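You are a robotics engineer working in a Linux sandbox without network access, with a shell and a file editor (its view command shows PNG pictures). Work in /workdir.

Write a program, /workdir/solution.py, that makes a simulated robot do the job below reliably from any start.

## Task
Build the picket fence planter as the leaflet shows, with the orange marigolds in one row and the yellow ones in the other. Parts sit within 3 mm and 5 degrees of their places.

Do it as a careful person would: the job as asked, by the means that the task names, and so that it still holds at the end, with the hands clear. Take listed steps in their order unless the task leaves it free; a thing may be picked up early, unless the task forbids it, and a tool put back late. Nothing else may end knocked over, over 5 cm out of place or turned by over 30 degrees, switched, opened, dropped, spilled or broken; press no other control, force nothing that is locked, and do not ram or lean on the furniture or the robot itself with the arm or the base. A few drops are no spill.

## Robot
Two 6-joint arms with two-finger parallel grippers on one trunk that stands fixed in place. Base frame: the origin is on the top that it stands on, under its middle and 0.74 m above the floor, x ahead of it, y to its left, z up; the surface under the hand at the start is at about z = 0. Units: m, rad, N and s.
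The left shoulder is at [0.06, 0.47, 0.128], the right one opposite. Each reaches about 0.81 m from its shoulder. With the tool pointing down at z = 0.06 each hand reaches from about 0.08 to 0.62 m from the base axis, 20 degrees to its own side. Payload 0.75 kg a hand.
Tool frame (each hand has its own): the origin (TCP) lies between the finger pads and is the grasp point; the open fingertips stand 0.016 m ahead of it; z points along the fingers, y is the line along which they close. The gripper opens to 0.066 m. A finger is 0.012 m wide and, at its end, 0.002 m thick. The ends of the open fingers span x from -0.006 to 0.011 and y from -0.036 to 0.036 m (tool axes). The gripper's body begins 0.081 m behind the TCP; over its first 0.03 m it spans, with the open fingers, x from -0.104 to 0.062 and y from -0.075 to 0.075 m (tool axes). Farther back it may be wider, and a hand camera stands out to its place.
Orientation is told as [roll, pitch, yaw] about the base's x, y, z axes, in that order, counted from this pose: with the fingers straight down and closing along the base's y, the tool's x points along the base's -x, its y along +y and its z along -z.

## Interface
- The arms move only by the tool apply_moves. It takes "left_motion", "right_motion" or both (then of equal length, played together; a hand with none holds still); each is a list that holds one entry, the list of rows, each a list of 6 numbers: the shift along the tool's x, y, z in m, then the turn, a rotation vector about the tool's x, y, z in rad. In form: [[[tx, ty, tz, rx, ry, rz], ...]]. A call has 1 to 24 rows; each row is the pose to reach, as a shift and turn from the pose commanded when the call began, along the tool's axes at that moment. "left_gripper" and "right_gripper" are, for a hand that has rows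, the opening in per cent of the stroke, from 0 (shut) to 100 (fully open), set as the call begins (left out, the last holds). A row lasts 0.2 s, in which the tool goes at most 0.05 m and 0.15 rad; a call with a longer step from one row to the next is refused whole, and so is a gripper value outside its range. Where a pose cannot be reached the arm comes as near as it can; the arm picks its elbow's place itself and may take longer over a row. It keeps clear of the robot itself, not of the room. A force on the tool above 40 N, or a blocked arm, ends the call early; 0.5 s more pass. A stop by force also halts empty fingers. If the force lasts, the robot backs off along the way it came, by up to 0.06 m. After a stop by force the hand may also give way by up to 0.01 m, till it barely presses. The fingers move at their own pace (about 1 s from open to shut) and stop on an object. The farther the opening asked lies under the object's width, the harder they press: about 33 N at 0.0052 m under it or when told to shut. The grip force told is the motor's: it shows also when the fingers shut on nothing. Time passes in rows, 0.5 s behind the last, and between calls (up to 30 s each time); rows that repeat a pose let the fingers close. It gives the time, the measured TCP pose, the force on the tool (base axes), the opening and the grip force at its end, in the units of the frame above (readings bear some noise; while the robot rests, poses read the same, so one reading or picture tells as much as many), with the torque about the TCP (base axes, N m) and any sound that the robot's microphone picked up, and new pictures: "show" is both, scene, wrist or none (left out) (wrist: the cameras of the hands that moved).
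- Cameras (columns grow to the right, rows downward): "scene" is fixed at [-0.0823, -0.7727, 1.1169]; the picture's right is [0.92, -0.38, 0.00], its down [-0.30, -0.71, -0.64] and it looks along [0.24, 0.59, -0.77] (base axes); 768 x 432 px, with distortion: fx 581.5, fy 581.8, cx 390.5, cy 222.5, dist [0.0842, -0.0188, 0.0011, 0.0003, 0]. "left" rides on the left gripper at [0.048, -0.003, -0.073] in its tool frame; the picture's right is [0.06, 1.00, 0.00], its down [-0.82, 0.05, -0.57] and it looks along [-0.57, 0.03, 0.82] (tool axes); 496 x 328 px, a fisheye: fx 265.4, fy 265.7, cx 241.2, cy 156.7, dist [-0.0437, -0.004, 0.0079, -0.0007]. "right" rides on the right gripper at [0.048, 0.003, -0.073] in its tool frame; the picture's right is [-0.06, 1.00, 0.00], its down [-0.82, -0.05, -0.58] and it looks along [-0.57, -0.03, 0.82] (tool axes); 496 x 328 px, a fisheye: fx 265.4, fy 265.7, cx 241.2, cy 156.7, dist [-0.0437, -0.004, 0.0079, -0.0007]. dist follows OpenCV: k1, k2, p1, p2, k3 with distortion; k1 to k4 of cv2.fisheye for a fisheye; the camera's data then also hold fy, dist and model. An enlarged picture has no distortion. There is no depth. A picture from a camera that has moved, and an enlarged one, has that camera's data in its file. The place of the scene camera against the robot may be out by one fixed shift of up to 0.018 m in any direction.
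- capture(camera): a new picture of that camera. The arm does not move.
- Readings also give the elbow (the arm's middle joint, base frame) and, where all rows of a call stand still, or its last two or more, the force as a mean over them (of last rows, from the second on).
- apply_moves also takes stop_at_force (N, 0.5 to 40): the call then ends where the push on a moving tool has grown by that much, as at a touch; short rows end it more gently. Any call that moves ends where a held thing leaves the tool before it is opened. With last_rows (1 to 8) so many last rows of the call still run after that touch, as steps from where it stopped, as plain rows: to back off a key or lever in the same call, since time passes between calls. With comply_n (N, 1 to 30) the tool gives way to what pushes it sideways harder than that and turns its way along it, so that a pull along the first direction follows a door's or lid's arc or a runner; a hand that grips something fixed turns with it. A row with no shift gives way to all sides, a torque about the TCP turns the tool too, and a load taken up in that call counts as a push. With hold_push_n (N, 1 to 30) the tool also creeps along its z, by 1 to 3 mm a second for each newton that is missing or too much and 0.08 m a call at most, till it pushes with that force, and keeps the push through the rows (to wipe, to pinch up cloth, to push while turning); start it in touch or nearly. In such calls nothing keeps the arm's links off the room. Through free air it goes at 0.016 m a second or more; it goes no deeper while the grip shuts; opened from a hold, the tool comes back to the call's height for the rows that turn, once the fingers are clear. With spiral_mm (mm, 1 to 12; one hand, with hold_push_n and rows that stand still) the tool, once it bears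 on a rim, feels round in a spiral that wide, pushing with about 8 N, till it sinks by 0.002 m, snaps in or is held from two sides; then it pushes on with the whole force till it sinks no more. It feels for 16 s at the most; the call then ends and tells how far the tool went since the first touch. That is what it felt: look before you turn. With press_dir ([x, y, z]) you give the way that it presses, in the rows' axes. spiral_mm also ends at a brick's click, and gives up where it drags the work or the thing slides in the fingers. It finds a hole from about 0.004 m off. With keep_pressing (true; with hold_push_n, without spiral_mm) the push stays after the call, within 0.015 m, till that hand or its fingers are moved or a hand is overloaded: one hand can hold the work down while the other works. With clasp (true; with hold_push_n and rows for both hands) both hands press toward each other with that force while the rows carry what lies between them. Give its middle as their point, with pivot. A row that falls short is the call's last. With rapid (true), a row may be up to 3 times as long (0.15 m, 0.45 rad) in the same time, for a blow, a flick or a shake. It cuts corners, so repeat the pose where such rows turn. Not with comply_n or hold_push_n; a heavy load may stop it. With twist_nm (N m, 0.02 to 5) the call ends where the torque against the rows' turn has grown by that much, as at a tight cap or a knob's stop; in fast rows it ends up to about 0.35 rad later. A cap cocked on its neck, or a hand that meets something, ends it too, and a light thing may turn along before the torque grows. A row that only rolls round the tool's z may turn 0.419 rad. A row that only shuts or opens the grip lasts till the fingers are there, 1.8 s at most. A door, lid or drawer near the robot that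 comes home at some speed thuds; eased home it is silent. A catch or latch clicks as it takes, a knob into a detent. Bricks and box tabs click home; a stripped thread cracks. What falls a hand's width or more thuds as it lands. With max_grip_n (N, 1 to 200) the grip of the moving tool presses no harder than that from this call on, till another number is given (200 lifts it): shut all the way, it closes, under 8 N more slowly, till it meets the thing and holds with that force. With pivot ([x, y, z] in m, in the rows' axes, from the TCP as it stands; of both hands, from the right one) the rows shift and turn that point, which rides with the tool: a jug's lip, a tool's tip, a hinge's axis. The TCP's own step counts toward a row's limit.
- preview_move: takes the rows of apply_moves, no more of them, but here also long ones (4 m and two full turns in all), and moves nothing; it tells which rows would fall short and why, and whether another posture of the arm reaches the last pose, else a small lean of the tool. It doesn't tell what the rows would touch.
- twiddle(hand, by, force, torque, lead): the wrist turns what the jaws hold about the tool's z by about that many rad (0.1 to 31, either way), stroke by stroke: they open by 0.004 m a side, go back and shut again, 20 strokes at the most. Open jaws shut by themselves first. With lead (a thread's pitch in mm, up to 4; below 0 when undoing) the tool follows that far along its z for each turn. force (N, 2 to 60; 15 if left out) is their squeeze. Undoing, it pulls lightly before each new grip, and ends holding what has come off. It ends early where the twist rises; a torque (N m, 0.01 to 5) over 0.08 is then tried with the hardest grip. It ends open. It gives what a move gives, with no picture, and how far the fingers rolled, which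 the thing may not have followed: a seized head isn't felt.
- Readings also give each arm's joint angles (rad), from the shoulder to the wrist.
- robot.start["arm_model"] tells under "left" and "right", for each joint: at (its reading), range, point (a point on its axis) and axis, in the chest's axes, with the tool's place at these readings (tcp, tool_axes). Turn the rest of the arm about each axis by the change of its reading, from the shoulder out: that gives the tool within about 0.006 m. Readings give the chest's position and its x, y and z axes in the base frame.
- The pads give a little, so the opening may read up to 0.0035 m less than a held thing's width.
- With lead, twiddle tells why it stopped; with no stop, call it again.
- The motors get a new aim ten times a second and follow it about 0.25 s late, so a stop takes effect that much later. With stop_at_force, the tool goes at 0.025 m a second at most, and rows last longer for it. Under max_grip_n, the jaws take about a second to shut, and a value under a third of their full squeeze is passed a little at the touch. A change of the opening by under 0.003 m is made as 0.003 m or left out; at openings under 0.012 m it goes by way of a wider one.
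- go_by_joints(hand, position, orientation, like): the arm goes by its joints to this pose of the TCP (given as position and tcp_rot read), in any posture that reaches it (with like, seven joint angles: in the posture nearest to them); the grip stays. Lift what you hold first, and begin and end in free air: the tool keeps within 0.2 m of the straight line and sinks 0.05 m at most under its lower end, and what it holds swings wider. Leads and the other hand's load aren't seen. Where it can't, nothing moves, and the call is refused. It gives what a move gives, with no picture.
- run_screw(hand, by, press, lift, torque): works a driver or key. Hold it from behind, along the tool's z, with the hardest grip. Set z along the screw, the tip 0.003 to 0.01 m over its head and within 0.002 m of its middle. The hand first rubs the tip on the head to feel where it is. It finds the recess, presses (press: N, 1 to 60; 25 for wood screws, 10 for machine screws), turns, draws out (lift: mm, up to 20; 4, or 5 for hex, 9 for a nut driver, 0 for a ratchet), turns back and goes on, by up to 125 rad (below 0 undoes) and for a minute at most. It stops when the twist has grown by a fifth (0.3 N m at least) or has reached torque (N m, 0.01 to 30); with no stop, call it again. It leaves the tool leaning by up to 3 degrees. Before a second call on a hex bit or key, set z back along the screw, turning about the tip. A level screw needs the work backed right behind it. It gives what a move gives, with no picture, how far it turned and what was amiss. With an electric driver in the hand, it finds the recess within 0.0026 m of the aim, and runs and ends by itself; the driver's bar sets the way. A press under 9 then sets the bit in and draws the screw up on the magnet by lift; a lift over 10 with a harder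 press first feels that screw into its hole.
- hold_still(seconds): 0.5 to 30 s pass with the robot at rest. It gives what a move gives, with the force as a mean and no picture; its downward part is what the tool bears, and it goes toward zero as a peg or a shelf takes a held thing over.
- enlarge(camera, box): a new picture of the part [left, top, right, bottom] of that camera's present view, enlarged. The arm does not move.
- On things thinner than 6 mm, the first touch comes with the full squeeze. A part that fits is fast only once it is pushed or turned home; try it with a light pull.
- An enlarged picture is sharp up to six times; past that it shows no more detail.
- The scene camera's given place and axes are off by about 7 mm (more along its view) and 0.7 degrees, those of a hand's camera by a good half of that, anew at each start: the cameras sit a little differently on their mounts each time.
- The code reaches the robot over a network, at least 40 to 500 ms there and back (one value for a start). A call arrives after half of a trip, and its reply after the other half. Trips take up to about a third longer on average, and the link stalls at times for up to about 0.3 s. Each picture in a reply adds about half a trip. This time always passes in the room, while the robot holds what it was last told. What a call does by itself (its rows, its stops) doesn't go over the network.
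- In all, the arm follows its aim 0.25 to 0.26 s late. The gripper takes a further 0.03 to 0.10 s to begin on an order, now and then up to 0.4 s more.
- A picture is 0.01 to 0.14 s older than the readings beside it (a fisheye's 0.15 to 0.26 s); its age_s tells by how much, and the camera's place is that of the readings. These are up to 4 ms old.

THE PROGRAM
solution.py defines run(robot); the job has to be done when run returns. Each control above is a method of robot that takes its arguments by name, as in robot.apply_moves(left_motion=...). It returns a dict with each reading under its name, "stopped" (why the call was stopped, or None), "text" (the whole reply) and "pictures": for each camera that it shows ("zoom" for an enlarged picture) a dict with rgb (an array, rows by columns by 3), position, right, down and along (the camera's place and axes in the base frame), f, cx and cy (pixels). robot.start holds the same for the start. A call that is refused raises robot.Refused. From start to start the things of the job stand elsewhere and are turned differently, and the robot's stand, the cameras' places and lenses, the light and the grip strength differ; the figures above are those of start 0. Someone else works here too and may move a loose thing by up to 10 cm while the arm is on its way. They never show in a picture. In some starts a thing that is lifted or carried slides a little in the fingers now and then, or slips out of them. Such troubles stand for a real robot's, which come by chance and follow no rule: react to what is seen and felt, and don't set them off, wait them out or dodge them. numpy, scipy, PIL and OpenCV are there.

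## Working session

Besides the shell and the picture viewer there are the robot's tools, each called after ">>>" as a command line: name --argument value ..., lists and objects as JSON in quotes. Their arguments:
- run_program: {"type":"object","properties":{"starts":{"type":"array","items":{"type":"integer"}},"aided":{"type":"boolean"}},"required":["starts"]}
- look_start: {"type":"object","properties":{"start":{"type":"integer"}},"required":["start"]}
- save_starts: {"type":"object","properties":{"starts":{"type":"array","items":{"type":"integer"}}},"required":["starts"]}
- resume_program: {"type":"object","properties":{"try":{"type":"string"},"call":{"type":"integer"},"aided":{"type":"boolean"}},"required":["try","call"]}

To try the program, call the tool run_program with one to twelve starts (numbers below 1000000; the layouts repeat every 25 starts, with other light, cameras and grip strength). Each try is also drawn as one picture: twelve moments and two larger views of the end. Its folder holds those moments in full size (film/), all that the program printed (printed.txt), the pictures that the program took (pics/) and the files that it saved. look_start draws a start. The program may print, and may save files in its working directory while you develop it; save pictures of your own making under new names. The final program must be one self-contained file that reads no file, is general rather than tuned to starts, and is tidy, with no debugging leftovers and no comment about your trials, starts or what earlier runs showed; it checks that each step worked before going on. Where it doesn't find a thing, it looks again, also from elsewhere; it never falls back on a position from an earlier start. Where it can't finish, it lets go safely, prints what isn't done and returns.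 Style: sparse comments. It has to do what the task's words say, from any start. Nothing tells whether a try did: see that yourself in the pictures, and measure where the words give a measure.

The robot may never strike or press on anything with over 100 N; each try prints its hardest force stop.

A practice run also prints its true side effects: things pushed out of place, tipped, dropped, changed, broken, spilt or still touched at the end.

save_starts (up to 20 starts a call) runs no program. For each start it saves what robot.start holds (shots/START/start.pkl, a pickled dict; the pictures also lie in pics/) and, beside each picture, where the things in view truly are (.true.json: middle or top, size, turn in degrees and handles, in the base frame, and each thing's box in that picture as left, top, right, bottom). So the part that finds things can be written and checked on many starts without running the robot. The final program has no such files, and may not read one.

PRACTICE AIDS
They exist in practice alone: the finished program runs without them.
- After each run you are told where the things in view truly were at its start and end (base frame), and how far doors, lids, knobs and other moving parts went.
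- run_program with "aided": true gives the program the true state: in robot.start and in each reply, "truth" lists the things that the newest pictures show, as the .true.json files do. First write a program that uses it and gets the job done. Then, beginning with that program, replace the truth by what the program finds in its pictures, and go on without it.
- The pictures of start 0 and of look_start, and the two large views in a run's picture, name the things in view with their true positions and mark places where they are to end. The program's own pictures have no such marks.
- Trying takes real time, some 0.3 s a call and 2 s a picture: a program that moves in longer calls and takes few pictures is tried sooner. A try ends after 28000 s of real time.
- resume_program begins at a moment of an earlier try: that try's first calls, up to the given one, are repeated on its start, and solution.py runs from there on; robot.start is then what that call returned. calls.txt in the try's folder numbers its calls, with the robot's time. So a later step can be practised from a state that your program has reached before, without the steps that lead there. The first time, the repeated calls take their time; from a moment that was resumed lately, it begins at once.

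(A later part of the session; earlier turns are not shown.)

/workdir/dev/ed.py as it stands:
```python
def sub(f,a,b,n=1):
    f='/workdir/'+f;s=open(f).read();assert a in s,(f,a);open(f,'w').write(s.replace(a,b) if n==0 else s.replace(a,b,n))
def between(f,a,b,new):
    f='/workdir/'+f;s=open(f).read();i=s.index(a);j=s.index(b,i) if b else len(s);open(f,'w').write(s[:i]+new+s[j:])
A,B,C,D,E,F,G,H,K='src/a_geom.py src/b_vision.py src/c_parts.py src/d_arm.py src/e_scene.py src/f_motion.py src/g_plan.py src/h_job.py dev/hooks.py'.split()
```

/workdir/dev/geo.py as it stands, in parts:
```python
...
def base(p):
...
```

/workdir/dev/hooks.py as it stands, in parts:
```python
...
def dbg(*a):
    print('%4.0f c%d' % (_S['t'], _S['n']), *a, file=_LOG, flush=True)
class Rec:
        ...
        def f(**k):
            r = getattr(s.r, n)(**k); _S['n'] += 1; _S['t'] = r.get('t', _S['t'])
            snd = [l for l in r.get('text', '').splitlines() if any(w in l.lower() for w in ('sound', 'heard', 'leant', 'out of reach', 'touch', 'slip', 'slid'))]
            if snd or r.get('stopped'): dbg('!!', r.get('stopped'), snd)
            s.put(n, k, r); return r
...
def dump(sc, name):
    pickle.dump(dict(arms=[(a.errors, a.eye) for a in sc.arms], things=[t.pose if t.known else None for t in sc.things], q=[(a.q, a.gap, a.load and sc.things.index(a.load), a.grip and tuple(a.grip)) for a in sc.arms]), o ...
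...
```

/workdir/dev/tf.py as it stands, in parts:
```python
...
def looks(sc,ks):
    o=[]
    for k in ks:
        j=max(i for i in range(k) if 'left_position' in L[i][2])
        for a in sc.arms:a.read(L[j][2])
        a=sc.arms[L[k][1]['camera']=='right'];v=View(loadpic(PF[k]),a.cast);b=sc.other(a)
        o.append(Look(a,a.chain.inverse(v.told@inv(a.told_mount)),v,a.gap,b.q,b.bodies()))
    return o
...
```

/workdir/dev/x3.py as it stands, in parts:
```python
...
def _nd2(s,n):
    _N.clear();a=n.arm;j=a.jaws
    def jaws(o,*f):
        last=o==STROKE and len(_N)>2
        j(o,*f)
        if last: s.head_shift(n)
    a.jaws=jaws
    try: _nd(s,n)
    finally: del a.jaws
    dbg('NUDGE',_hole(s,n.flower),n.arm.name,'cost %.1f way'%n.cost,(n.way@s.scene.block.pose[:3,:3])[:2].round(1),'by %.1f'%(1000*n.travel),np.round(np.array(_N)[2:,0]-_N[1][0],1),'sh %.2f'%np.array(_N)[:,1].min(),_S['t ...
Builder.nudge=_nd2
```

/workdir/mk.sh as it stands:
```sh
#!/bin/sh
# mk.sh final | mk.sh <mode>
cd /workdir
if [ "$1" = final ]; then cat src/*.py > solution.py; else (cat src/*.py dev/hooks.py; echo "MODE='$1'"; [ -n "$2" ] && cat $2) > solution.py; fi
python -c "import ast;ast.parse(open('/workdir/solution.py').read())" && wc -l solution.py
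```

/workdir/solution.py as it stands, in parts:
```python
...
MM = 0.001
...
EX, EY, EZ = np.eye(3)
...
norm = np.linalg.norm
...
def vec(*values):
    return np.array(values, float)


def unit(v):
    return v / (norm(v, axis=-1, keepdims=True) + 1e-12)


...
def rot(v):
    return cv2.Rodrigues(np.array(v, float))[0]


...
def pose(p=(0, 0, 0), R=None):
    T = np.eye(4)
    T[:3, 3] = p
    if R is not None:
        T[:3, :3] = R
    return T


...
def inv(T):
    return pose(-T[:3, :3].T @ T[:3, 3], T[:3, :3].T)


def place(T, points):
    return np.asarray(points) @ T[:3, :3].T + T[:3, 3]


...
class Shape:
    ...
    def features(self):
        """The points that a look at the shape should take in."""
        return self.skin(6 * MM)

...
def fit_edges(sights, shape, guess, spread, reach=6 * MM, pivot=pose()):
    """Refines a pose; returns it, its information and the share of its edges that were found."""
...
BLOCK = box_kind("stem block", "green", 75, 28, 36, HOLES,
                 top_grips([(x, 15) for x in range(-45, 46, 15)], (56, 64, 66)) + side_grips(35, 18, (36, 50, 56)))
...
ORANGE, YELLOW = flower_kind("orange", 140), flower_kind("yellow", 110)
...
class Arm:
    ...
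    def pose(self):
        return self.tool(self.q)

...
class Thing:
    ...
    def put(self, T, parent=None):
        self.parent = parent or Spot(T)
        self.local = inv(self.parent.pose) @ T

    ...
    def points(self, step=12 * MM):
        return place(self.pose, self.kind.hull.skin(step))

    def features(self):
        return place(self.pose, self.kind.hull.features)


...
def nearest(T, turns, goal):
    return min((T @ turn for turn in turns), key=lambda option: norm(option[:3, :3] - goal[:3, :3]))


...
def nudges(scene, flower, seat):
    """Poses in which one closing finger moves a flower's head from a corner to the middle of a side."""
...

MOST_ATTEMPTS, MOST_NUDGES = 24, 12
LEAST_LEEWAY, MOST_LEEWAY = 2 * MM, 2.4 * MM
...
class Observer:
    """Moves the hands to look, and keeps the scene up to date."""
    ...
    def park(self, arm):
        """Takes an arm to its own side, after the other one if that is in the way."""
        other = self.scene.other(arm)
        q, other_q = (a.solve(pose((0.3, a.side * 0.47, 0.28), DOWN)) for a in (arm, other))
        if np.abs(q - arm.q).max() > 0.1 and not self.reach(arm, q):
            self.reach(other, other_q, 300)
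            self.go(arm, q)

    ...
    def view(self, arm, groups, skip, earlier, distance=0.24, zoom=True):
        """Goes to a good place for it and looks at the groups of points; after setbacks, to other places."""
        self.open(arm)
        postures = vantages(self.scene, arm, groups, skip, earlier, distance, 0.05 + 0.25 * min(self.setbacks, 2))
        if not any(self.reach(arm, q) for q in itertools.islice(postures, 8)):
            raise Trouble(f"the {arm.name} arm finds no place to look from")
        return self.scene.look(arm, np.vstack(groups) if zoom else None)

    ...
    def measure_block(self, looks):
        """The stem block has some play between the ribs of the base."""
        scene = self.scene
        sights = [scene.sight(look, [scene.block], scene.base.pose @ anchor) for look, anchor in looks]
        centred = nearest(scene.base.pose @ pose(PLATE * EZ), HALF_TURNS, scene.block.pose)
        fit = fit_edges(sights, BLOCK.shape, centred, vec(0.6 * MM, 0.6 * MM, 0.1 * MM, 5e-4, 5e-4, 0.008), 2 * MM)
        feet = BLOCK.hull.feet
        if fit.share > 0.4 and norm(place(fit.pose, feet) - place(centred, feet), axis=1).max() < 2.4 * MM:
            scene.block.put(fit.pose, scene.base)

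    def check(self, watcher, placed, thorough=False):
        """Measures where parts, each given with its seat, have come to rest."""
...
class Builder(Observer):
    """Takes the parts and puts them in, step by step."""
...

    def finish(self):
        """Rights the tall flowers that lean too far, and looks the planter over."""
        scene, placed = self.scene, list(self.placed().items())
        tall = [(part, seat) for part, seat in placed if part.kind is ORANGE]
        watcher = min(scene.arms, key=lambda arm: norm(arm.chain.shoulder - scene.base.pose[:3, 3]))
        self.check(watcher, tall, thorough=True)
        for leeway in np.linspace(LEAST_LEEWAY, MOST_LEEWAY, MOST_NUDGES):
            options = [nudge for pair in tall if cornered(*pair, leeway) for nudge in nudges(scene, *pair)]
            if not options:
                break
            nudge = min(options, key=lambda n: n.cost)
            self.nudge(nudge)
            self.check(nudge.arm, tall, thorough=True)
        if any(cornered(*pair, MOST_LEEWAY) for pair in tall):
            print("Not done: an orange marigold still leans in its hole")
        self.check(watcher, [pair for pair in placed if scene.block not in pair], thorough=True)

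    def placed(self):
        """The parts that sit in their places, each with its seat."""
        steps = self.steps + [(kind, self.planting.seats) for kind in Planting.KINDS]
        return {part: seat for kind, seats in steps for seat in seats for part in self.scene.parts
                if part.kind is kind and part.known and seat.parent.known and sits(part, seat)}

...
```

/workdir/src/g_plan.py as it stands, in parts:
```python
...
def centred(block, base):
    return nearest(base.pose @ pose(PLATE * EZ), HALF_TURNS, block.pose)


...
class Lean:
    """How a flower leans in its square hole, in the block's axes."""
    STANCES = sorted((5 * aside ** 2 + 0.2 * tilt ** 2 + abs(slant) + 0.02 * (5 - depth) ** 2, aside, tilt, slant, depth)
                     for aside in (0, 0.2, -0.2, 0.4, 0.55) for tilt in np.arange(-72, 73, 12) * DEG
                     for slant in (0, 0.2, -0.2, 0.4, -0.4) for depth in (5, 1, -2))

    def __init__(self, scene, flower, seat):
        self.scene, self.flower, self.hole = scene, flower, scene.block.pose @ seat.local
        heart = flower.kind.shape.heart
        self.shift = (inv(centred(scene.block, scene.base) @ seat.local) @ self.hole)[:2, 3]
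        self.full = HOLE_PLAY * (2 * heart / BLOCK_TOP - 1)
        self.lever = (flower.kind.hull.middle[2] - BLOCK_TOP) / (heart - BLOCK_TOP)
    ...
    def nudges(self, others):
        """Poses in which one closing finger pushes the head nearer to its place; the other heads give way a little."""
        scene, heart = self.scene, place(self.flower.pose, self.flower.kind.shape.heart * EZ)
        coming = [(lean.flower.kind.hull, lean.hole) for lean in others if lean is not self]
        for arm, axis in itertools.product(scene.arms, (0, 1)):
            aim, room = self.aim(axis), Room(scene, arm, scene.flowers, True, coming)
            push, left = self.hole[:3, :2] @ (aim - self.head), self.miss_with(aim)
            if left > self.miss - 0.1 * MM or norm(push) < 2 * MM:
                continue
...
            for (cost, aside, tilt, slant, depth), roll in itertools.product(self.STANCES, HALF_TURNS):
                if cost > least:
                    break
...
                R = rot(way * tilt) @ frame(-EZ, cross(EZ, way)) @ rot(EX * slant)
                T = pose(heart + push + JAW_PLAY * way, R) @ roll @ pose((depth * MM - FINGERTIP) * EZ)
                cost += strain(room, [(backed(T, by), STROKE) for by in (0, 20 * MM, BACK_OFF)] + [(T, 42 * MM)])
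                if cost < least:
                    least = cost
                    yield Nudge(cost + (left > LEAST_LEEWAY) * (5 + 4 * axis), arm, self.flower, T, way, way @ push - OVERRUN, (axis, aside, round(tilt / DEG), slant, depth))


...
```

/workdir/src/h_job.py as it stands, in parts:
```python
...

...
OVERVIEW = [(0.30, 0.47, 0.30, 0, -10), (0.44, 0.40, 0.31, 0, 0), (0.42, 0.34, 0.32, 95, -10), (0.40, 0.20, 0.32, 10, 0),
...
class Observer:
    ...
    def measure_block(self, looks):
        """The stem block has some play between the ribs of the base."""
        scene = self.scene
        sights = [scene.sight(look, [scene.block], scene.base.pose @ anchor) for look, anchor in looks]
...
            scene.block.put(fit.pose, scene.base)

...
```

```bash
cd /workdir/dev && python - <<'E'
from ed import *
sub(G,'for aside in (0, 0.2, -0.2, 0.4, -0.4, 0.55, -0.55) for tilt','for aside in (0, 0.2, -0.2, 0.4, 0.55) for tilt')
sub(G,'''            least = np.inf
''','''            least, to_wall = np.inf, np.sign(self.head[1 - axis]) * self.hole[:3, 1 - axis]
''')
sub(G,'way = rot(EZ * aside) @ unit(push)','way = np.cos(aside) * unit(push) + np.sin(aside) * to_wall')
sub(G,'cost + 4 * (left > LEAST_LEEWAY)','cost + (left > LEAST_LEEWAY) * (5 + 4 * axis)')
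between(H,'    def finish(self):','    def placed(self):','''    def finish(self):
        """Rights the flowers that lean too far, and looks the planter over."""
        scene, placed = self.scene, list(self.placed().items())
        planted = [(part, seat) for part, seat in placed if part in scene.flowers]
        watcher = min(scene.arms, key=lambda arm: norm(arm.chain.shoulder - scene.base.pose[:3, 3]))
        self.check(watcher, planted, thorough=True)
        for leeway in np.linspace(LEAST_LEEWAY, MOST_LEEWAY, MOST_NUDGES):
            leans = [Lean(scene, *pair) for pair in planted]
            options = [nudge for lean in leans if lean.miss > leeway for nudge in lean.nudges(leans)]
            if not options:
                break
            nudge = min(options, key=lambda n: n.cost)
            self.nudge(nudge)
            self.check(nudge.arm, planted, thorough=True)
        if any(Lean(scene, *pair).miss > MOST_LEEWAY for pair in planted):
            print("Not done: a marigold still leans too far")
        self.check(watcher, [pair for pair in placed if scene.block not in pair], thorough=True)

''')
sub(H,'MOST_ATTEMPTS, MOST_NUDGES = 24, 12','MOST_ATTEMPTS, MOST_NUDGES = 24, 20')
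between(H,'        centred = nearest(scene.base.pose @','            scene.block.put(fit.pose, scene.base)','''        middle, feet = centred(scene.block, scene.base), BLOCK.hull.feet
        fit = fit_edges(sights, BLOCK.shape, middle, vec(0.6 * MM, 0.6 * MM, 0.1 * MM, 5e-4, 5e-4, 0.008), 2 * MM)
        if fit.share > 0.4 and norm(place(fit.pose, feet) - place(middle, feet), axis=1).max() < 2.4 * MM:
''')
E
cat > x4.py <<'E'

def _leans(s):
    P=s.placed();return [Lean(s.scene,f,P[f]) for f in sorted((f for f in s.scene.flowers if f in P),key=lambda f:(f.kind is YELLOW,[x is P[f] for x in s.planting.seats].index(True)))]
def _nm(s,f): return 'OY'[f.kind is YELLOW]+str([x is s.placed().get(f) for x in s.planting.seats].index(True))
_ck=Observer.check
def _check(s,w,p,thorough=False):
    _ck(s,w,p,thorough)
    if thorough:
        dbg('LEAN',' '.join('%s(%.1f,%.1f|%.1f,%.1f)%.2f'%(_nm(s,l.flower),*place(inv(l.hole)@l.flower.pose,l.flower.kind.shape.heart*EZ)[:2]/MM,*l.shift/MM,l.miss/MM) for l in _leans(s)))
        dump(s.scene,'ck%d.pkl'%_S['n'])
Observer.check=_check
_hs=Builder.head_shift
def _h(s,n):
    r=_hs(s,n);_S['hs'].append(r/MM);return r
Builder.head_shift=_h
_ng=Builder.nudge
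def _n(s,n):
    _S['hs']=[];_ng(s,n);h=np.array(_S['hs'])
    dbg('NUDGE',_nm(s,n.flower),n.arm.name[0],'cost %.1f'%n.cost,n.note,'travel %.1f'%(n.travel/MM),h[:2].round(1),(h[2:]-h[1]).round(1))
Builder.nudge=_n
_lv=Builder.leave
def _leave(b):
    _lv(b);sc=b.scene;looks=[]
    if not all(f.known for f in sc.flowers): return
    groups=[np.vstack([f.features() for f in sc.flowers]),sc.base.points(20*MM)]
    for a in sc.arms:
        for k in range(8):
            try: looks.append(b.view(a,groups,[*sc.flowers,sc.base],looks,0.25))
            except Trouble as t: print(t)
        b.park(a)
Builder.leave=_leave
E
(timeout 200 python nf.py 0 1 2 5 6 7 8 > /tmp/n1.txt 2>&1 & timeout 200 python nf.py 15 16 18 20 22 24 > /tmp/n2.txt 2>&1; wait); cat /tmp/n1.txt /tmp/n2.txt | sed 's/(0,0,0,5)//g' | cut -c1-200; cd ..; ./mk.sh full dev/x4.py
```

```text
0 yaw -86 OK  [2.7 2.  2.  2.4 2.6 2.6] O0y0.0 O1x6.7(0.55,0,0.2,5) O1y0.0 O2x5.4(0,0,0.4,5) O2y0.0 Y3y0.1 7s
0 yaw -86 OK  [2.7 2.7 2.7 2.6 2.6 2.6] O0x0.4 O1x1.7(0.55,0,0.2,5) O2x0.7 Y4y4.1(0.55,-48,0.4,-2) 16s
1 yaw 44 OK  [2.7 2.8 2.7 2.6 2.2 2.2] O0y0.0 O1y0.0 O2y0.0 Y4x2.6(0.55,-24,0.2,1) Y5x1.0 9s
1 yaw 44 OK  [2.7 2.  2.7 2.4 2.4 2. ] O0y0.0 O1x6.7(0.55,0,0.2,5) O1y0.0 O2y0.0 Y3y0.4 Y4x2.6(0.55,24,0.2,1) Y5x0.6 19s
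2 yaw -49 OK  [2.  2.  2.7 2.6 2.6 2.6] O0x5.4(0,12,0.4,5) O0y0.2 O1x6.7(0.55,0,0.2,5) O1y0.1 O2y0.0 Y3x0.4 5s
2 yaw -49 OK  [2.  2.  2.7 2.6 2.7 2.8] O0x5.7(0.2,-36,-0.4,5) O0y0.2 O1x7.0(0.55,-12,0.2,1) O1y0.1 O2y0.0 Y5y0.1 8s
5 yaw -77 OK  [2.  2.  2.7 2.6 2.8 2.6] O0x5.8(0,-24,-0.4,1) O0y0.0 O1x6.8(0.55,0,0,1) O1y0.0 O2x0.4 3s
5 yaw -77 OK  [2.  2.  2.7 2.7 2.8 2.5] O0x5.4(0,0,0.4,5) O0y0.0 O1x6.7(0.55,0,0.2,5) O1y0.0 O2x0.7 Y3y0.0 Y5x0.4 12s
15 yaw -3 OK  [2.  2.7 2.7 2.1 2.1 2.6] O0x5.4(0,0,0.4,5) O0y0.0 O1x1.7(0.55,0,0.2,5) O2y0.0 Y3y1.2(0.4,0,-0.4,5) Y4x2.8(0.55,12,0.4,1) 7s
15 yaw -3 OK  [2.8 2.  2.7 2.6 2.6 2.6] O0y0.0 O1x6.7(0.55,0,0.2,5) O1y0.0 O2y0.0 10s
16 yaw -83 OK  [2.8 2.7 2.8 2.1 2.7 2.8] O0x0.7 O1y0.0 O2y0.0 Y3y0.0 Y4x0.8 Y5x2.5(0.55,24,0.4,1) 11s
16 yaw -83 OK  [2.8 2.7 2.7 2.6 2.6 2. ] O0y0.0 O1x2.0(0.55,-12,0.2,1) O2y0.0 Y4x1.3(0,-12,-0.4,1) Y5x2.6(0.55,-24,0.2,1) 21s
18 yaw -6 OK  [2.7 2.  2.7 2.1 2.5 2. ] O0y0.0 O1x6.8(0.55,-12,0,5) O1y0.0 O2y0.0 Y3y2.5(-0.2,0,0.4,1) Y4x2.7(0.55,24,0.4,5) Y5x0.4 10s
18 yaw -6 OK  [2.7 2.  2.7 2.1 2.6 2.6] O0x0.4 O1x6.7(0.55,0,0.2,5) O1y0.0 O2y0.0 Y3y1.6(-0.2,0,-0.4,1) 15s
20 yaw 86 OK  [2.7 2.7 2.7 2.6 2.6 2.6] O0y0.0 O1y0.0 O2y0.0 2s
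20 yaw 86 OK  [2.7 2.7 2.  2.6 2.7 2.4] O0x0.4 O1x1.7(0.55,0,0.2,5) O2x5.7(0.2,-36,-0.4,5) O2y0.0 Y4x3.5(0.55,-36,-0.2,1) Y5x0.6 15s
2238 solution.py
```

>>> run_program --starts '[225,226,227,228,229,230,231,232,233,234,235,236]'

```text
start 225: the program ran to its end; ended at 2012 s after 1203 calls; force stops 0; side effects: none; picture: runs/054_start225/film.png
truly, at the start (base frame, m): planter base middle [0.284, -0.042, 0.035], turned -86.0 degrees; stem block middle [0.423, -0.112, 0.018], turned -125.0 degrees; long fence panel middle [0.17, 0.284, 0.043], turned -78.0 degrees; long fence panel middle [0.225, 0.295, 0.043], turned -78.0 degrees; short fence panel middle [0.302, -0.362, 0.043], turned -99.0 degrees; short fence panel middle [0.357, -0.371, 0.043], turned -99.0 degrees; plastic marigold middle [0.435, 0.203, 0.012], turned -24.0 degrees; plastic marigold middle [0.333, 0.332, 0.01], turned 48.0 degrees; plastic marigold middle [0.425, -0.004, 0.011], turned 156.0 degrees; plastic marigold middle [0.157, -0.287, 0.011], turned -119.0 degrees; plastic marigold middle [0.103, -0.039, 0.011], turned -169.0 degrees; plastic marigold middle [0.402, -0.249, 0.01], turned 142.0 degrees; flower stand middle [0.245, -0.215, 0.02], turned 0.0 degrees; flower stand middle [0.245, 0.115, 0.02], turned 0.0 degrees; long panel holder middle [0.197, 0.29, 0.01], turned -78.0 degrees; short panel holder middle [0.33, -0.366, 0.01], turned -99.0 degrees
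truly, at the end (base frame, m): planter base middle [0.286, -0.045, 0.035], turned -87.0 degrees; stem block middle [0.286, -0.044, 0.03], turned 94.0 degrees; long fence panel middle [0.245, -0.048, 0.047], turned -87.0 degrees; long fence panel middle [0.328, -0.042, 0.047], turned -87.0 degrees; short fence panel middle [0.292, -0.132, 0.047], turned -176.0 degrees; short fence panel middle [0.281, 0.041, 0.047], turned -177.0 degrees; plastic marigold middle [0.264, 0.015, 0.067], turned -24.0 degrees; plastic marigold middle [0.302, -0.009, 0.082], turned -28.0 degrees; plastic marigold middle [0.27, -0.085, 0.067], turned 63.0 degrees; plastic marigold middle [0.302, -0.057, 0.082], turned 110.0 degrees; plastic marigold middle [0.267, -0.034, 0.067], turned 104.0 degrees; plastic marigold middle [0.308, -0.108, 0.082], turned 180.0 degrees; short panel holder middle [0.331, -0.366, 0.01], turned -99.0 degrees; long panel holder middle [0.197, 0.29, 0.01], turned -78.0 degrees; flower stand middle [0.245, -0.215, 0.02], turned 0.0 degrees; stock carton middle [0.62, -0.57, 0.055], turned -93.0 degrees

start 226: the program ran to its end; ended at 1952 s after 1126 calls; force stops 0; side effects: none; picture: runs/054_start226/film.png
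truly, at the start (base frame, m): planter base middle [0.454, -0.055, 0.035], turned 44.0 degrees; stem block middle [0.233, -0.079, 0.018], turned -15.0 degrees; long fence panel middle [0.47, 0.277, 0.043], turned -66.0 degrees; long fence panel middle [0.521, 0.299, 0.043], turned -66.0 degrees; short fence panel middle [0.354, -0.359, 0.043], turned -98.0 degrees; short fence panel middle [0.409, -0.366, 0.043], turned -98.0 degrees; plastic marigold middle [0.12, 0.051, 0.011], turned 158.0 degrees; plastic marigold middle [0.251, 0.038, 0.01], turned 67.0 degrees; plastic marigold middle [0.471, 0.111, 0.033], turned -98.0 degrees; plastic marigold middle [0.507, -0.231, 0.01], turned -163.0 degrees; plastic marigold middle [0.516, -0.285, 0.011], turned 23.0 degrees; plastic marigold middle [0.159, -0.212, 0.011], turned 57.0 degrees; flower stand middle [0.345, -0.215, 0.02], turned 0.0 degrees; flower stand middle [0.345, 0.115, 0.02], turned 0.0 degrees; long panel holder middle [0.495, 0.288, 0.01], turned -66.0 degrees; short panel holder middle [0.381, -0.363, 0.01], turned -98.0 degrees
truly, at the end (base frame, m): planter base middle [0.456, -0.052, 0.035], turned 44.0 degrees; stem block middle [0.457, -0.051, 0.03], turned 44.0 degrees; long fence panel middle [0.485, -0.082, 0.047], turned -136.0 degrees; long fence panel middle [0.427, -0.021, 0.047], turned -136.0 degrees; short fence panel middle [0.394, -0.112, 0.047], turned 134.0 degrees; short fence panel middle [0.519, 0.009, 0.047], turned 134.0 degrees; plastic marigold middle [0.491, 0.005, 0.067], turned 48.0 degrees; plastic marigold middle [0.461, -0.075, 0.082], turned 43.0 degrees; plastic marigold middle [0.456, -0.03, 0.067], turned 31.0 degrees; plastic marigold middle [0.422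, -0.109, 0.082], turned 86.0 degrees; plastic marigold middle [0.418, -0.066, 0.067], turned 52.0 degrees; plastic marigold middle [0.494, -0.04, 0.082], turned -142.0 degrees; short panel holder middle [0.38, -0.363, 0.01], turned -97.0 degrees; flower stand middle [0.345, -0.215, 0.02], turned 0.0 degrees; long panel holder middle [0.495, 0.288, 0.01], turned -66.0 degrees; flower stand middle [0.345, 0.115, 0.02], turned 0.0 degrees

start 227: the program ran to its end; ended at 1760 s after 1057 calls; force stops 0; side effects: none; picture: runs/054_start227/film.png
truly, at the start (base frame, m): planter base middle [0.398, -0.065, 0.035], turned 131.0 degrees; stem block middle [0.09, -0.106, 0.018], turned -166.0 degrees; long fence panel middle [0.322, 0.26, 0.043], turned -90.0 degrees; long fence panel middle [0.378, 0.26, 0.043], turned -90.0 degrees; short fence panel middle [0.34, -0.324, 0.043], turned -89.0 degrees; short fence panel middle [0.396, -0.323, 0.043], turned -89.0 degrees; plastic marigold middle [0.145, 0.214, 0.011], turned -11.0 degrees; plastic marigold middle [0.191, 0.013, 0.01], turned -22.0 degrees; plastic marigold middle [0.478, 0.218, 0.011], turned -71.0 degrees; plastic marigold middle [0.274, -0.145, 0.01], turned 154.0 degrees; plastic marigold middle [0.471, -0.433, 0.011], turned -78.0 degrees; plastic marigold middle [0.527, -0.133, 0.01], turned 152.0 degrees; flower stand middle [0.295, 0.115, 0.02], turned 0.0 degrees; flower stand middle [0.295, -0.215, 0.02], turned 0.0 degrees; long panel holder middle [0.35, 0.26, 0.01], turned -90.0 degrees; short panel holder middle [0.368, -0.324, 0.01], turned -89.0 degrees
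truly, at the end (base frame, m): planter base middle [0.4, -0.066, 0.035], turned 131.0 degrees; stem block middle [0.401, -0.065, 0.03], turned 131.0 degrees; long fence panel middle [0.368, -0.093, 0.047], turned -49.0 degrees; long fence panel middle [0.432, -0.039, 0.047], turned -49.0 degrees; short fence panel middle [0.344, 0.0, 0.047], turned 41.0 degrees; short fence panel middle [0.457, -0.131, 0.047], turned 41.0 degrees; plastic marigold middle [0.349, -0.03, 0.067], turned 62.0 degrees; plastic marigold middle [0.387, -0.024, 0.082], turned -99.0 degrees; plastic marigold middle [0.382, -0.068, 0.067], turned 100.0 degrees; plastic marigold middle [0.456, -0.103, 0.082], turned -86.0 degrees; plastic marigold middle [0.414, -0.104, 0.067], turned 104.0 degrees; plastic marigold middle [0.42, -0.062, 0.082], turned -157.0 degrees; short panel holder middle [0.371, -0.323, 0.01], turned -89.0 degrees; long panel holder middle [0.349, 0.26, 0.01], turned -90.0 degrees; flower stand middle [0.295, -0.215, 0.02], turned 0.0 degrees; stock carton middle [0.67, -0.57, 0.055], turned -93.0 degrees

start 228: the program ran to its end; ended at 1694 s after 1014 calls; force stops 0; side effects: none; picture: runs/054_start228/film.png
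truly, at the start (base frame, m): planter base middle [0.4, -0.05, 0.035], turned -90.0 degrees; stem block middle [0.293, -0.055, 0.018], turned -83.0 degrees; long fence panel middle [0.283, 0.291, 0.043], turned -105.0 degrees; long fence panel middle [0.337, 0.277, 0.043], turned -105.0 degrees; short fence panel middle [0.347, -0.367, 0.043], turned -89.0 degrees; short fence panel middle [0.403, -0.366, 0.043], turned -89.0 degrees; plastic marigold middle [0.19, -0.085, 0.012], turned -53.0 degrees; plastic marigold middle [0.6, 0.204, 0.011], turned -45.0 degrees; plastic marigold middle [0.476, -0.101, 0.018], turned 86.0 degrees; plastic marigold middle [0.237, -0.327, 0.011], turned 170.0 degrees; plastic marigold middle [0.459, -0.345, 0.02], turned 113.0 degrees; plastic marigold middle [0.408, -0.108, 0.023], turned -175.0 degrees; flower stand middle [0.345, 0.115, 0.02], turned 0.0 degrees; flower stand middle [0.371, -0.2, 0.02], turned -5.0 degrees; long panel holder middle [0.31, 0.284, 0.01], turned -105.0 degrees; short panel holder middle [0.375, -0.367, 0.01], turned -89.0 degrees
truly, at the end (base frame, m): planter base middle [0.403, -0.051, 0.035], turned -90.0 degrees; stem block middle [0.402, -0.05, 0.03], turned -90.0 degrees; long fence panel middle [0.361, -0.051, 0.047], turned -90.0 degrees; long fence panel middle [0.444, -0.051, 0.047], turned -90.0 degrees; short fence panel middle [0.403, 0.036, 0.047], turned -180.0 degrees; short fence panel middle [0.403, -0.137, 0.047], turned 0.0 degrees; plastic marigold middle [0.387, 0.011, 0.067], turned 91.0 degrees; plastic marigold middle [0.419, -0.116, 0.082], turned 52.0 degrees; plastic marigold middle [0.385, -0.086, 0.067], turned 33.0 degrees; plastic marigold middle [0.421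, -0.066, 0.082], turned 82.0 degrees; plastic marigold middle [0.383, -0.039, 0.067], turned 90.0 degrees; plastic marigold middle [0.42, -0.016, 0.082], turned -105.0 degrees; short panel holder middle [0.38, -0.367, 0.01], turned -89.0 degrees; long panel holder middle [0.311, 0.284, 0.01], turned -105.0 degrees; flower stand middle [0.371, -0.201, 0.02], turned -5.0 degrees; flower stand middle [0.345, 0.115, 0.02], turned 0.0 degrees

start 229: the program ran to its end; ended at 1620 s after 1002 calls; force stops 0; side effects: none; picture: runs/054_start229/film.png
truly, at the start (base frame, m): planter base middle [0.388, -0.158, 0.035], turned -86.0 degrees; stem block middle [0.239, -0.129, 0.018], turned -107.0 degrees; long fence panel middle [0.336, 0.177, 0.043], turned -126.0 degrees; long fence panel middle [0.381, 0.144, 0.043], turned -126.0 degrees; short fence panel middle [0.456, -0.432, 0.043], turned -79.0 degrees; short fence panel middle [0.511, -0.42, 0.043], turned -79.0 degrees; plastic marigold middle [0.493, 0.048, 0.011], turned 119.0 degrees; plastic marigold middle [0.528, -0.227, 0.011], turned 21.0 degrees; plastic marigold middle [0.548, -0.103, 0.012], turned -163.0 degrees; plastic marigold middle [0.092, -0.221, 0.011], turned -12.0 degrees; plastic marigold middle [0.509, -0.326, 0.011], turned -129.0 degrees; plastic marigold middle [0.241, -0.5, 0.01], turned 69.0 degrees; flower stand middle [0.345, 0.015, 0.02], turned 0.0 degrees; long panel holder middle [0.359, 0.161, 0.01], turned -126.0 degrees; flower stand middle [0.345, -0.315, 0.02], turned 0.0 degrees; short panel holder middle [0.484, -0.426, 0.01], turned -79.0 degrees
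truly, at the end (base frame, m): planter base middle [0.392, -0.158, 0.035], turned -86.0 degrees; stem block middle [0.392, -0.159, 0.03], turned 94.0 degrees; long fence panel middle [0.35, -0.162, 0.047], turned -86.0 degrees; long fence panel middle [0.434, -0.156, 0.047], turned -86.0 degrees; short fence panel middle [0.386, -0.072, 0.047], turned 4.0 degrees; short fence panel middle [0.398, -0.246, 0.047], turned 4.0 degrees; plastic marigold middle [0.372, -0.147, 0.067], turned 83.0 degrees; plastic marigold middle [0.408, -0.118, 0.082], turned 90.0 degrees; plastic marigold middle [0.369, -0.096, 0.067], turned 111.0 degrees; plastic marigold middle [0.41, -0.167, 0.082], turned 77.0 degrees; plastic marigold middle [0.38, -0.198, 0.067], turned 84.0 degrees; plastic marigold middle [0.414, -0.218, 0.082], turned 65.0 degrees; flower stand middle [0.345, -0.315, 0.02], turned 0.0 degrees; short panel holder middle [0.486, -0.425, 0.01], turned -79.0 degrees; long panel holder middle [0.362, 0.159, 0.01], turned -127.0 degrees

start 230: the program ran to its end; ended at 2127 s after 1089 calls; force stops 0; side effects: none; picture: runs/054_start230/film.png
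truly, at the start (base frame, m): planter base middle [0.298, -0.054, 0.035], turned -77.0 degrees; stem block middle [0.141, -0.027, 0.018], turned -71.0 degrees; long fence panel middle [0.272, 0.26, 0.043], turned -90.0 degrees; long fence panel middle [0.328, 0.26, 0.043], turned -90.0 degrees; short fence panel middle [0.268, -0.367, 0.043], turned -88.0 degrees; short fence panel middle [0.324, -0.365, 0.043], turned -88.0 degrees; plastic marigold middle [0.205, 0.188, 0.011], turned 152.0 degrees; plastic marigold middle [0.391, 0.169, 0.011], turned 146.0 degrees; plastic marigold middle [0.126, 0.213, 0.011], turned 105.0 degrees; plastic marigold middle [0.449, -0.122, 0.011], turned 6.0 degrees; plastic marigold middle [0.337, -0.451, 0.011], turned 39.0 degrees; plastic marigold middle [0.062, -0.229, 0.01], turned -12.0 degrees; flower stand middle [0.245, -0.215, 0.02], turned 0.0 degrees; flower stand middle [0.245, 0.115, 0.02], turned 0.0 degrees; long panel holder middle [0.3, 0.26, 0.01], turned -90.0 degrees; short panel holder middle [0.296, -0.366, 0.01], turned -88.0 degrees
truly, at the end (base frame, m): planter base middle [0.299, -0.053, 0.035], turned -77.0 degrees; stem block middle [0.299, -0.054, 0.03], turned 103.0 degrees; long fence panel middle [0.34, -0.044, 0.047], turned 103.0 degrees; long fence panel middle [0.258, -0.063, 0.047], turned -77.0 degrees; short fence panel middle [0.279, 0.031, 0.047], turned 13.0 degrees; short fence panel middle [0.318, -0.138, 0.047], turned 13.0 degrees; plastic marigold middle [0.268, 0.001, 0.067], turned -5.0 degrees; plastic marigold middle [0.319, -0.064, 0.082], turned -15.0 degrees; plastic marigold middle [0.292, -0.094, 0.067], turned 103.0 degrees; plastic marigold middle [0.33, -0.113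, 0.082], turned -177.0 degrees; plastic marigold middle [0.281, -0.044, 0.067], turned 135.0 degrees; plastic marigold middle [0.31, -0.012, 0.082], turned 92.0 degrees; short panel holder middle [0.295, -0.366, 0.01], turned -88.0 degrees; long panel holder middle [0.3, 0.26, 0.01], turned -90.0 degrees; flower stand middle [0.245, -0.215, 0.02], turned 0.0 degrees; stock carton middle [0.62, -0.57, 0.055], turned -93.0 degrees

start 231: the program ran to its end; ended at 2895 s after 1338 calls; force stops 0; side effects: none; picture: runs/054_start231/film.png
truly, at the start (base frame, m): planter base middle [0.438, -0.058, 0.035], turned 7.0 degrees; stem block middle [0.285, -0.036, 0.018], turned 87.0 degrees; long fence panel middle [0.418, 0.267, 0.043], turned -70.0 degrees; long fence panel middle [0.47, 0.286, 0.043], turned -70.0 degrees; short fence panel middle [0.369, -0.318, 0.043], turned -116.0 degrees; short fence panel middle [0.42, -0.343, 0.043], turned -116.0 degrees; plastic marigold middle [0.24, 0.223, 0.012], turned 141.0 degrees; plastic marigold middle [0.135, -0.021, 0.01], turned 16.0 degrees; plastic marigold middle [0.513, 0.06, 0.011], turned 175.0 degrees; plastic marigold middle [0.526, -0.173, 0.011], turned 7.0 degrees; plastic marigold middle [0.125, -0.222, 0.011], turned -129.0 degrees; plastic marigold middle [0.55, -0.332, 0.01], turned 102.0 degrees; flower stand middle [0.345, 0.115, 0.02], turned 0.0 degrees; flower stand middle [0.345, -0.215, 0.02], turned 0.0 degrees; long panel holder middle [0.444, 0.277, 0.01], turned -70.0 degrees; short panel holder middle [0.394, -0.33, 0.01], turned -116.0 degrees
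truly, at the end (base frame, m): planter base middle [0.441, -0.056, 0.035], turned 7.0 degrees; stem block middle [0.44, -0.055, 0.03], turned 6.0 degrees; long fence panel middle [0.446, -0.097, 0.047], turned -173.0 degrees; long fence panel middle [0.436, -0.014, 0.047], turned 7.0 degrees; short fence panel middle [0.355, -0.066, 0.047], turned -83.0 degrees; short fence panel middle [0.527, -0.045, 0.047], turned -83.0 degrees; plastic marigold middle [0.5, -0.034, 0.067], turned 6.0 degrees; plastic marigold middle [0.482, -0.07, 0.082], turned -7.0 degrees; plastic marigold middle [0.45, -0.039, 0.067], turned 8.0 degrees; plastic marigold middle [0.377, -0.077, 0.082], turned 85.0 degrees; plastic marigold middle [0.402, -0.04, 0.067], turned 95.0 degrees; plastic marigold middle [0.428, -0.073, 0.082], turned -173.0 degrees; short panel holder middle [0.397, -0.331, 0.01], turned -117.0 degrees; long panel holder middle [0.444, 0.276, 0.01], turned -69.0 degrees; flower stand middle [0.345, -0.215, 0.02], turned 0.0 degrees; flower stand middle [0.345, 0.115, 0.02], turned 0.0 degrees
Setback: the yellow marigold is not where it was
Setback: the yellow marigold is not where it was
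Setback: the yellow marigold is not where it was
Setback: the yellow marigold is not where it was
Setback: the yellow marigold is not where it was
Setback: the yellow marigold is not where it was
Setback: the yellow marigold is not where it was
Setback: the yellow marigold is not where it was
Setback: the yellow marigold is not where it was
Setback: the yellow marigold is not where it was
Setback: the yellow marigold is not where it was
Setback: the yellow marigold does not sit in its place
Setback: the yellow marigold is not where it was
Setback: the yellow marigold is not where it was
Setback: the yellow marigold is not where it was
Setback: the yellow marigold is not where it was
Setback: the yellow marigold is not where it was
Setback: the yellow marigold is not where it was
Setback: the yellow marigold is not where it was
Setback: the yellow marigold is not where it was
Setback: the yellow marigold is not where it was
Setback: the yellow marigold is not where it was
Setback: the yellow marigold is not where it was
Not done: the last look over the planter

start 232: the program ran to its end; ended at 2130 s after 1248 calls; force stops 0; side effects: none; picture: runs/054_start232/film.png
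truly, at the start (base frame, m): planter base middle [0.461, -0.051, 0.035], turned -122.0 degrees; stem block middle [0.296, -0.096, 0.018], turned -96.0 degrees; long fence panel middle [0.247, 0.28, 0.043], turned -123.0 degrees; long fence panel middle [0.294, 0.25, 0.043], turned -123.0 degrees; short fence panel middle [0.459, -0.357, 0.043], turned -84.0 degrees; short fence panel middle [0.515, -0.351, 0.043], turned -84.0 degrees; plastic marigold middle [0.17, -0.089, 0.012], turned 122.0 degrees; plastic marigold middle [0.287, 0.029, 0.01], turned -93.0 degrees; plastic marigold middle [0.215, 0.078, 0.011], turned -130.0 degrees; plastic marigold middle [0.52, -0.215, 0.01], turned -79.0 degrees; plastic marigold middle [0.178, -0.357, 0.011], turned 52.0 degrees; plastic marigold middle [0.116, -0.202, 0.011], turned 64.0 degrees; flower stand middle [0.307, 0.122, 0.02], turned -4.0 degrees; flower stand middle [0.35, -0.22, 0.02], turned 3.0 degrees; long panel holder middle [0.271, 0.265, 0.01], turned -123.0 degrees; short panel holder middle [0.487, -0.354, 0.01], turned -84.0 degrees
truly, at the end (base frame, m): planter base middle [0.464, -0.048, 0.035], turned -123.0 degrees; stem block middle [0.464, -0.047, 0.03], turned -123.0 degrees; long fence panel middle [0.429, -0.025, 0.047], turned -123.0 degrees; long fence panel middle [0.499, -0.07, 0.047], turned -123.0 degrees; short fence panel middle [0.511, 0.025, 0.047], turned 148.0 degrees; short fence panel middle [0.417, -0.121, 0.047], turned 147.0 degrees; plastic marigold middle [0.484, 0.013, 0.067], turned 49.0 degrees; plastic marigold middle [0.447, -0.11, 0.082], turned 33.0 degrees; plastic marigold middle [0.429, -0.071, 0.067], turned 142.0 degrees; plastic marigold middle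 [0.498, -0.026, 0.082], turned -122.0 degrees; plastic marigold middle [0.457, -0.028, 0.067], turned 75.0 degrees; plastic marigold middle [0.469, -0.069, 0.082], turned 73.0 degrees; long panel holder middle [0.272, 0.264, 0.01], turned -123.0 degrees; short panel holder middle [0.491, -0.354, 0.01], turned -84.0 degrees; flower stand middle [0.35, -0.22, 0.02], turned 3.0 degrees; flower stand middle [0.307, 0.122, 0.02], turned -4.0 degrees
Setback: the right arm stopped: stopped in row 7 (right hand): the held thing left the tool; the commanded pose is now the measured one

start 233: the program ran to its end; ended at 1731 s after 1027 calls; force stops 0; side effects: none; picture: runs/054_start233/film.png
truly, at the start (base frame, m): planter base middle [0.426, -0.001, 0.035], turned 155.0 degrees; stem block middle [0.225, -0.012, 0.018], turned 133.0 degrees; long fence panel middle [0.301, 0.335, 0.043], turned -92.0 degrees; long fence panel middle [0.357, 0.332, 0.043], turned -92.0 degrees; short fence panel middle [0.356, -0.292, 0.043], turned -104.0 degrees; short fence panel middle [0.411, -0.306, 0.043], turned -104.0 degrees; plastic marigold middle [0.142, 0.21, 0.011], turned 122.0 degrees; plastic marigold middle [0.497, 0.385, 0.01], turned 21.0 degrees; plastic marigold middle [0.466, 0.161, 0.011], turned 103.0 degrees; plastic marigold middle [0.21, -0.356, 0.01], turned 13.0 degrees; plastic marigold middle [0.43, -0.152, 0.011], turned 12.0 degrees; plastic marigold middle [0.221, -0.223, 0.01], turned 70.0 degrees; flower stand middle [0.295, 0.165, 0.02], turned 0.0 degrees; flower stand middle [0.295, -0.165, 0.02], turned 0.0 degrees; long panel holder middle [0.329, 0.333, 0.01], turned -92.0 degrees; short panel holder middle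 [0.383, -0.299, 0.01], turned -104.0 degrees
truly, at the end (base frame, m): planter base middle [0.428, -0.001, 0.035], turned 155.0 degrees; stem block middle [0.428, -0.001, 0.03], turned 155.0 degrees; long fence panel middle [0.411, -0.039, 0.047], turned -25.0 degrees; long fence panel middle [0.446, 0.036, 0.047], turned 155.0 degrees; short fence panel middle [0.349, 0.036, 0.047], turned -115.0 degrees; short fence panel middle [0.507, -0.038, 0.047], turned 65.0 degrees; plastic marigold middle [0.412, -0.011, 0.067], turned 81.0 degrees; plastic marigold middle [0.448, 0.007, 0.082], turned 9.0 degrees; plastic marigold middle [0.366, 0.01, 0.067], turned 125.0 degrees; plastic marigold middle [0.404, 0.029, 0.082], turned 81.0 degrees; plastic marigold middle [0.453, -0.031, 0.067], turned 177.0 degrees; plastic marigold middle [0.494, -0.013, 0.082], turned 141.0 degrees; long panel holder middle [0.329, 0.333, 0.01], turned -92.0 degrees; short panel holder middle [0.381, -0.299, 0.01], turned -104.0 degrees; flower stand middle [0.295, -0.165, 0.02], turned 0.0 degrees; flower stand middle [0.295, 0.165, 0.02], turned 0.0 degrees

start 234: the program ran to its end; ended at 1859 s after 998 calls; force stops 0; side effects: none; picture: runs/054_start234/film.png
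truly, at the start (base frame, m): planter base middle [0.347, 0.012, 0.035], turned -89.0 degrees; stem block middle [0.223, -0.004, 0.018], turned -71.0 degrees; long fence panel middle [0.411, 0.358, 0.043], turned -114.0 degrees; long fence panel middle [0.462, 0.334, 0.043], turned -114.0 degrees; short fence panel middle [0.444, -0.299, 0.043], turned -89.0 degrees; short fence panel middle [0.5, -0.297, 0.043], turned -89.0 degrees; plastic marigold middle [0.269, 0.169, 0.091], turned 44.0 degrees; plastic marigold middle [0.472, -0.018, 0.011], turned -152.0 degrees; plastic marigold middle [0.225, 0.302, 0.011], turned 80.0 degrees; plastic marigold middle [0.287, -0.364, 0.011], turned 127.0 degrees; plastic marigold middle [0.305, -0.259, 0.011], turned -104.0 degrees; plastic marigold middle [0.476, -0.136, 0.011], turned -165.0 degrees; flower stand middle [0.285, 0.171, 0.02], turned 7.0 degrees; flower stand middle [0.295, -0.165, 0.02], turned 0.0 degrees; long panel holder middle [0.436, 0.346, 0.01], turned -114.0 degrees; leaflet middle [0.637, 0.029, 0.133], turned -87.0 degrees
truly, at the end (base frame, m): planter base middle [0.35, 0.009, 0.035], turned -90.0 degrees; stem block middle [0.35, 0.01, 0.03], turned 90.0 degrees; long fence panel middle [0.307, 0.009, 0.047], turned 90.0 degrees; long fence panel middle [0.392, 0.009, 0.047], turned -90.0 degrees; short fence panel middle [0.351, -0.077, 0.047], turned 0.0 degrees; short fence panel middle [0.349, 0.096, 0.047], turned -180.0 degrees; plastic marigold middle [0.331, -0.029, 0.067], turned -165.0 degrees; plastic marigold middle [0.364, 0.047, 0.082], turned -61.0 degrees; plastic marigold middle [0.334, 0.02, 0.067], turned 90.0 degrees; plastic marigold middle [0.368, -0.005,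 0.082], turned 90.0 degrees; plastic marigold middle [0.331, 0.074, 0.067], turned 91.0 degrees; plastic marigold middle [0.369, -0.055, 0.082], turned -159.0 degrees; long panel holder middle [0.437, 0.346, 0.01], turned -115.0 degrees; short panel holder middle [0.476, -0.298, 0.01], turned -89.0 degrees; flower stand middle [0.285, 0.171, 0.02], turned 7.0 degrees; flower stand middle [0.295, -0.165, 0.02], turned 0.0 degrees

start 235: the program ran to its end; ended at 2036 s after 1117 calls; force stops 0; side effects: none; picture: runs/054_start235/film.png
truly, at the start (base frame, m): planter base middle [0.435, -0.122, 0.035], turned 155.0 degrees; stem block middle [0.258, -0.097, 0.018], turned 81.0 degrees; long fence panel middle [0.322, 0.21, 0.043], turned -90.0 degrees; long fence panel middle [0.378, 0.21, 0.043], turned -90.0 degrees; short fence panel middle [0.3, -0.42, 0.043], turned -77.0 degrees; short fence panel middle [0.355, -0.407, 0.043], turned -77.0 degrees; plastic marigold middle [0.133, -0.222, 0.011], turned -79.0 degrees; plastic marigold middle [0.21, 0.214, 0.01], turned 179.0 degrees; plastic marigold middle [0.609, 0.235, 0.011], turned -68.0 degrees; plastic marigold middle [0.105, -0.124, 0.011], turned -114.0 degrees; plastic marigold middle [0.198, -0.353, 0.011], turned -97.0 degrees; plastic marigold middle [0.471, -0.332, 0.011], turned 178.0 degrees; flower stand middle [0.295, 0.065, 0.02], turned 0.0 degrees; long panel holder middle [0.35, 0.21, 0.01], turned -90.0 degrees; flower stand middle [0.295, -0.265, 0.02], turned 0.0 degrees; short panel holder middle [0.327, -0.414, 0.01], turned -77.0 degrees
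truly, at the end (base frame, m): planter base middle [0.437, -0.121, 0.035], turned 155.0 degrees; stem block middle [0.437, -0.121, 0.03], turned -25.0 degrees; long fence panel middle [0.419, -0.159, 0.047], turned 155.0 degrees; long fence panel middle [0.455, -0.083, 0.047], turned -25.0 degrees; short fence panel middle [0.516, -0.158, 0.047], turned 65.0 degrees; short fence panel middle [0.358, -0.084, 0.047], turned 65.0 degrees; plastic marigold middle [0.375, -0.112, 0.067], turned 65.0 degrees; plastic marigold middle [0.456, -0.109, 0.082], turned -27.0 degrees; plastic marigold middle [0.42, -0.132, 0.067], turned 8.0 degrees; plastic marigold middle [0.501, -0.134, 0.082], turned 171.0 degrees; plastic marigold middle [0.465, -0.155, 0.067], turned 155.0 degrees; plastic marigold middle [0.41, -0.091, 0.082], turned 64.0 degrees; short panel holder middle [0.331, -0.413, 0.01], turned -77.0 degrees; flower stand middle [0.295, -0.265, 0.02], turned 0.0 degrees; long panel holder middle [0.349, 0.21, 0.01], turned -90.0 degrees

start 236: the program ran to its end; ended at 2294 s after 1291 calls; force stops 0; side effects: none; picture: runs/054_start236/film.png
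truly, at the start (base frame, m): planter base middle [0.35, 0.0, 0.035], turned -90.0 degrees; stem block middle [0.199, -0.029, 0.018], turned -135.0 degrees; long fence panel middle [0.284, 0.293, 0.043], turned -74.0 degrees; long fence panel middle [0.338, 0.309, 0.043], turned -74.0 degrees; short fence panel middle [0.321, -0.327, 0.043], turned -78.0 degrees; short fence panel middle [0.376, -0.316, 0.043], turned -78.0 degrees; plastic marigold middle [0.14, 0.278, 0.011], turned -19.0 degrees; plastic marigold middle [0.208, 0.126, 0.01], turned 65.0 degrees; plastic marigold middle [0.474, 0.13, 0.011], turned -115.0 degrees; plastic marigold middle [0.238, -0.314, 0.01], turned -167.0 degrees; plastic marigold middle [0.114, -0.203, 0.011], turned 11.0 degrees; plastic marigold middle [0.482, -0.115, 0.011], turned -32.0 degrees; flower stand middle [0.295, -0.165, 0.02], turned 0.0 degrees; flower stand middle [0.295, 0.165, 0.02], turned 0.0 degrees; short panel holder middle [0.349, -0.321, 0.01], turned -78.0 degrees; long panel holder middle [0.311, 0.301, 0.01], turned -74.0 degrees
truly, at the end (base frame, m): planter base middle [0.353, -0.005, 0.035], turned -90.0 degrees; stem block middle [0.353, -0.006, 0.03], turned -90.0 degrees; long fence panel middle [0.395, -0.006, 0.047], turned -90.0 degrees; long fence panel middle [0.311, -0.005, 0.047], turned -90.0 degrees; short fence panel middle [0.353, 0.081, 0.047], turned 180.0 degrees; short fence panel middle [0.352, -0.092, 0.047], turned 0.0 degrees; plastic marigold middle [0.334, 0.007, 0.067], turned 81.0 degrees; plastic marigold middle [0.372, 0.033, 0.082], turned -29.0 degrees; plastic marigold middle [0.337, -0.045, 0.067], turned 98.0 degrees; plastic marigold middle [0.373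, -0.018, 0.082], turned 115.0 degrees; plastic marigold middle [0.334, 0.058, 0.067], turned 90.0 degrees; plastic marigold middle [0.373, -0.067, 0.082], turned -159.0 degrees; short panel holder middle [0.35, -0.321, 0.01], turned -79.0 degrees; long panel holder middle [0.312, 0.301, 0.01], turned -74.0 degrees; flower stand middle [0.295, -0.165, 0.02], turned 0.0 degrees; flower stand middle [0.295, 0.165, 0.02], turned 0.0 degrees
```

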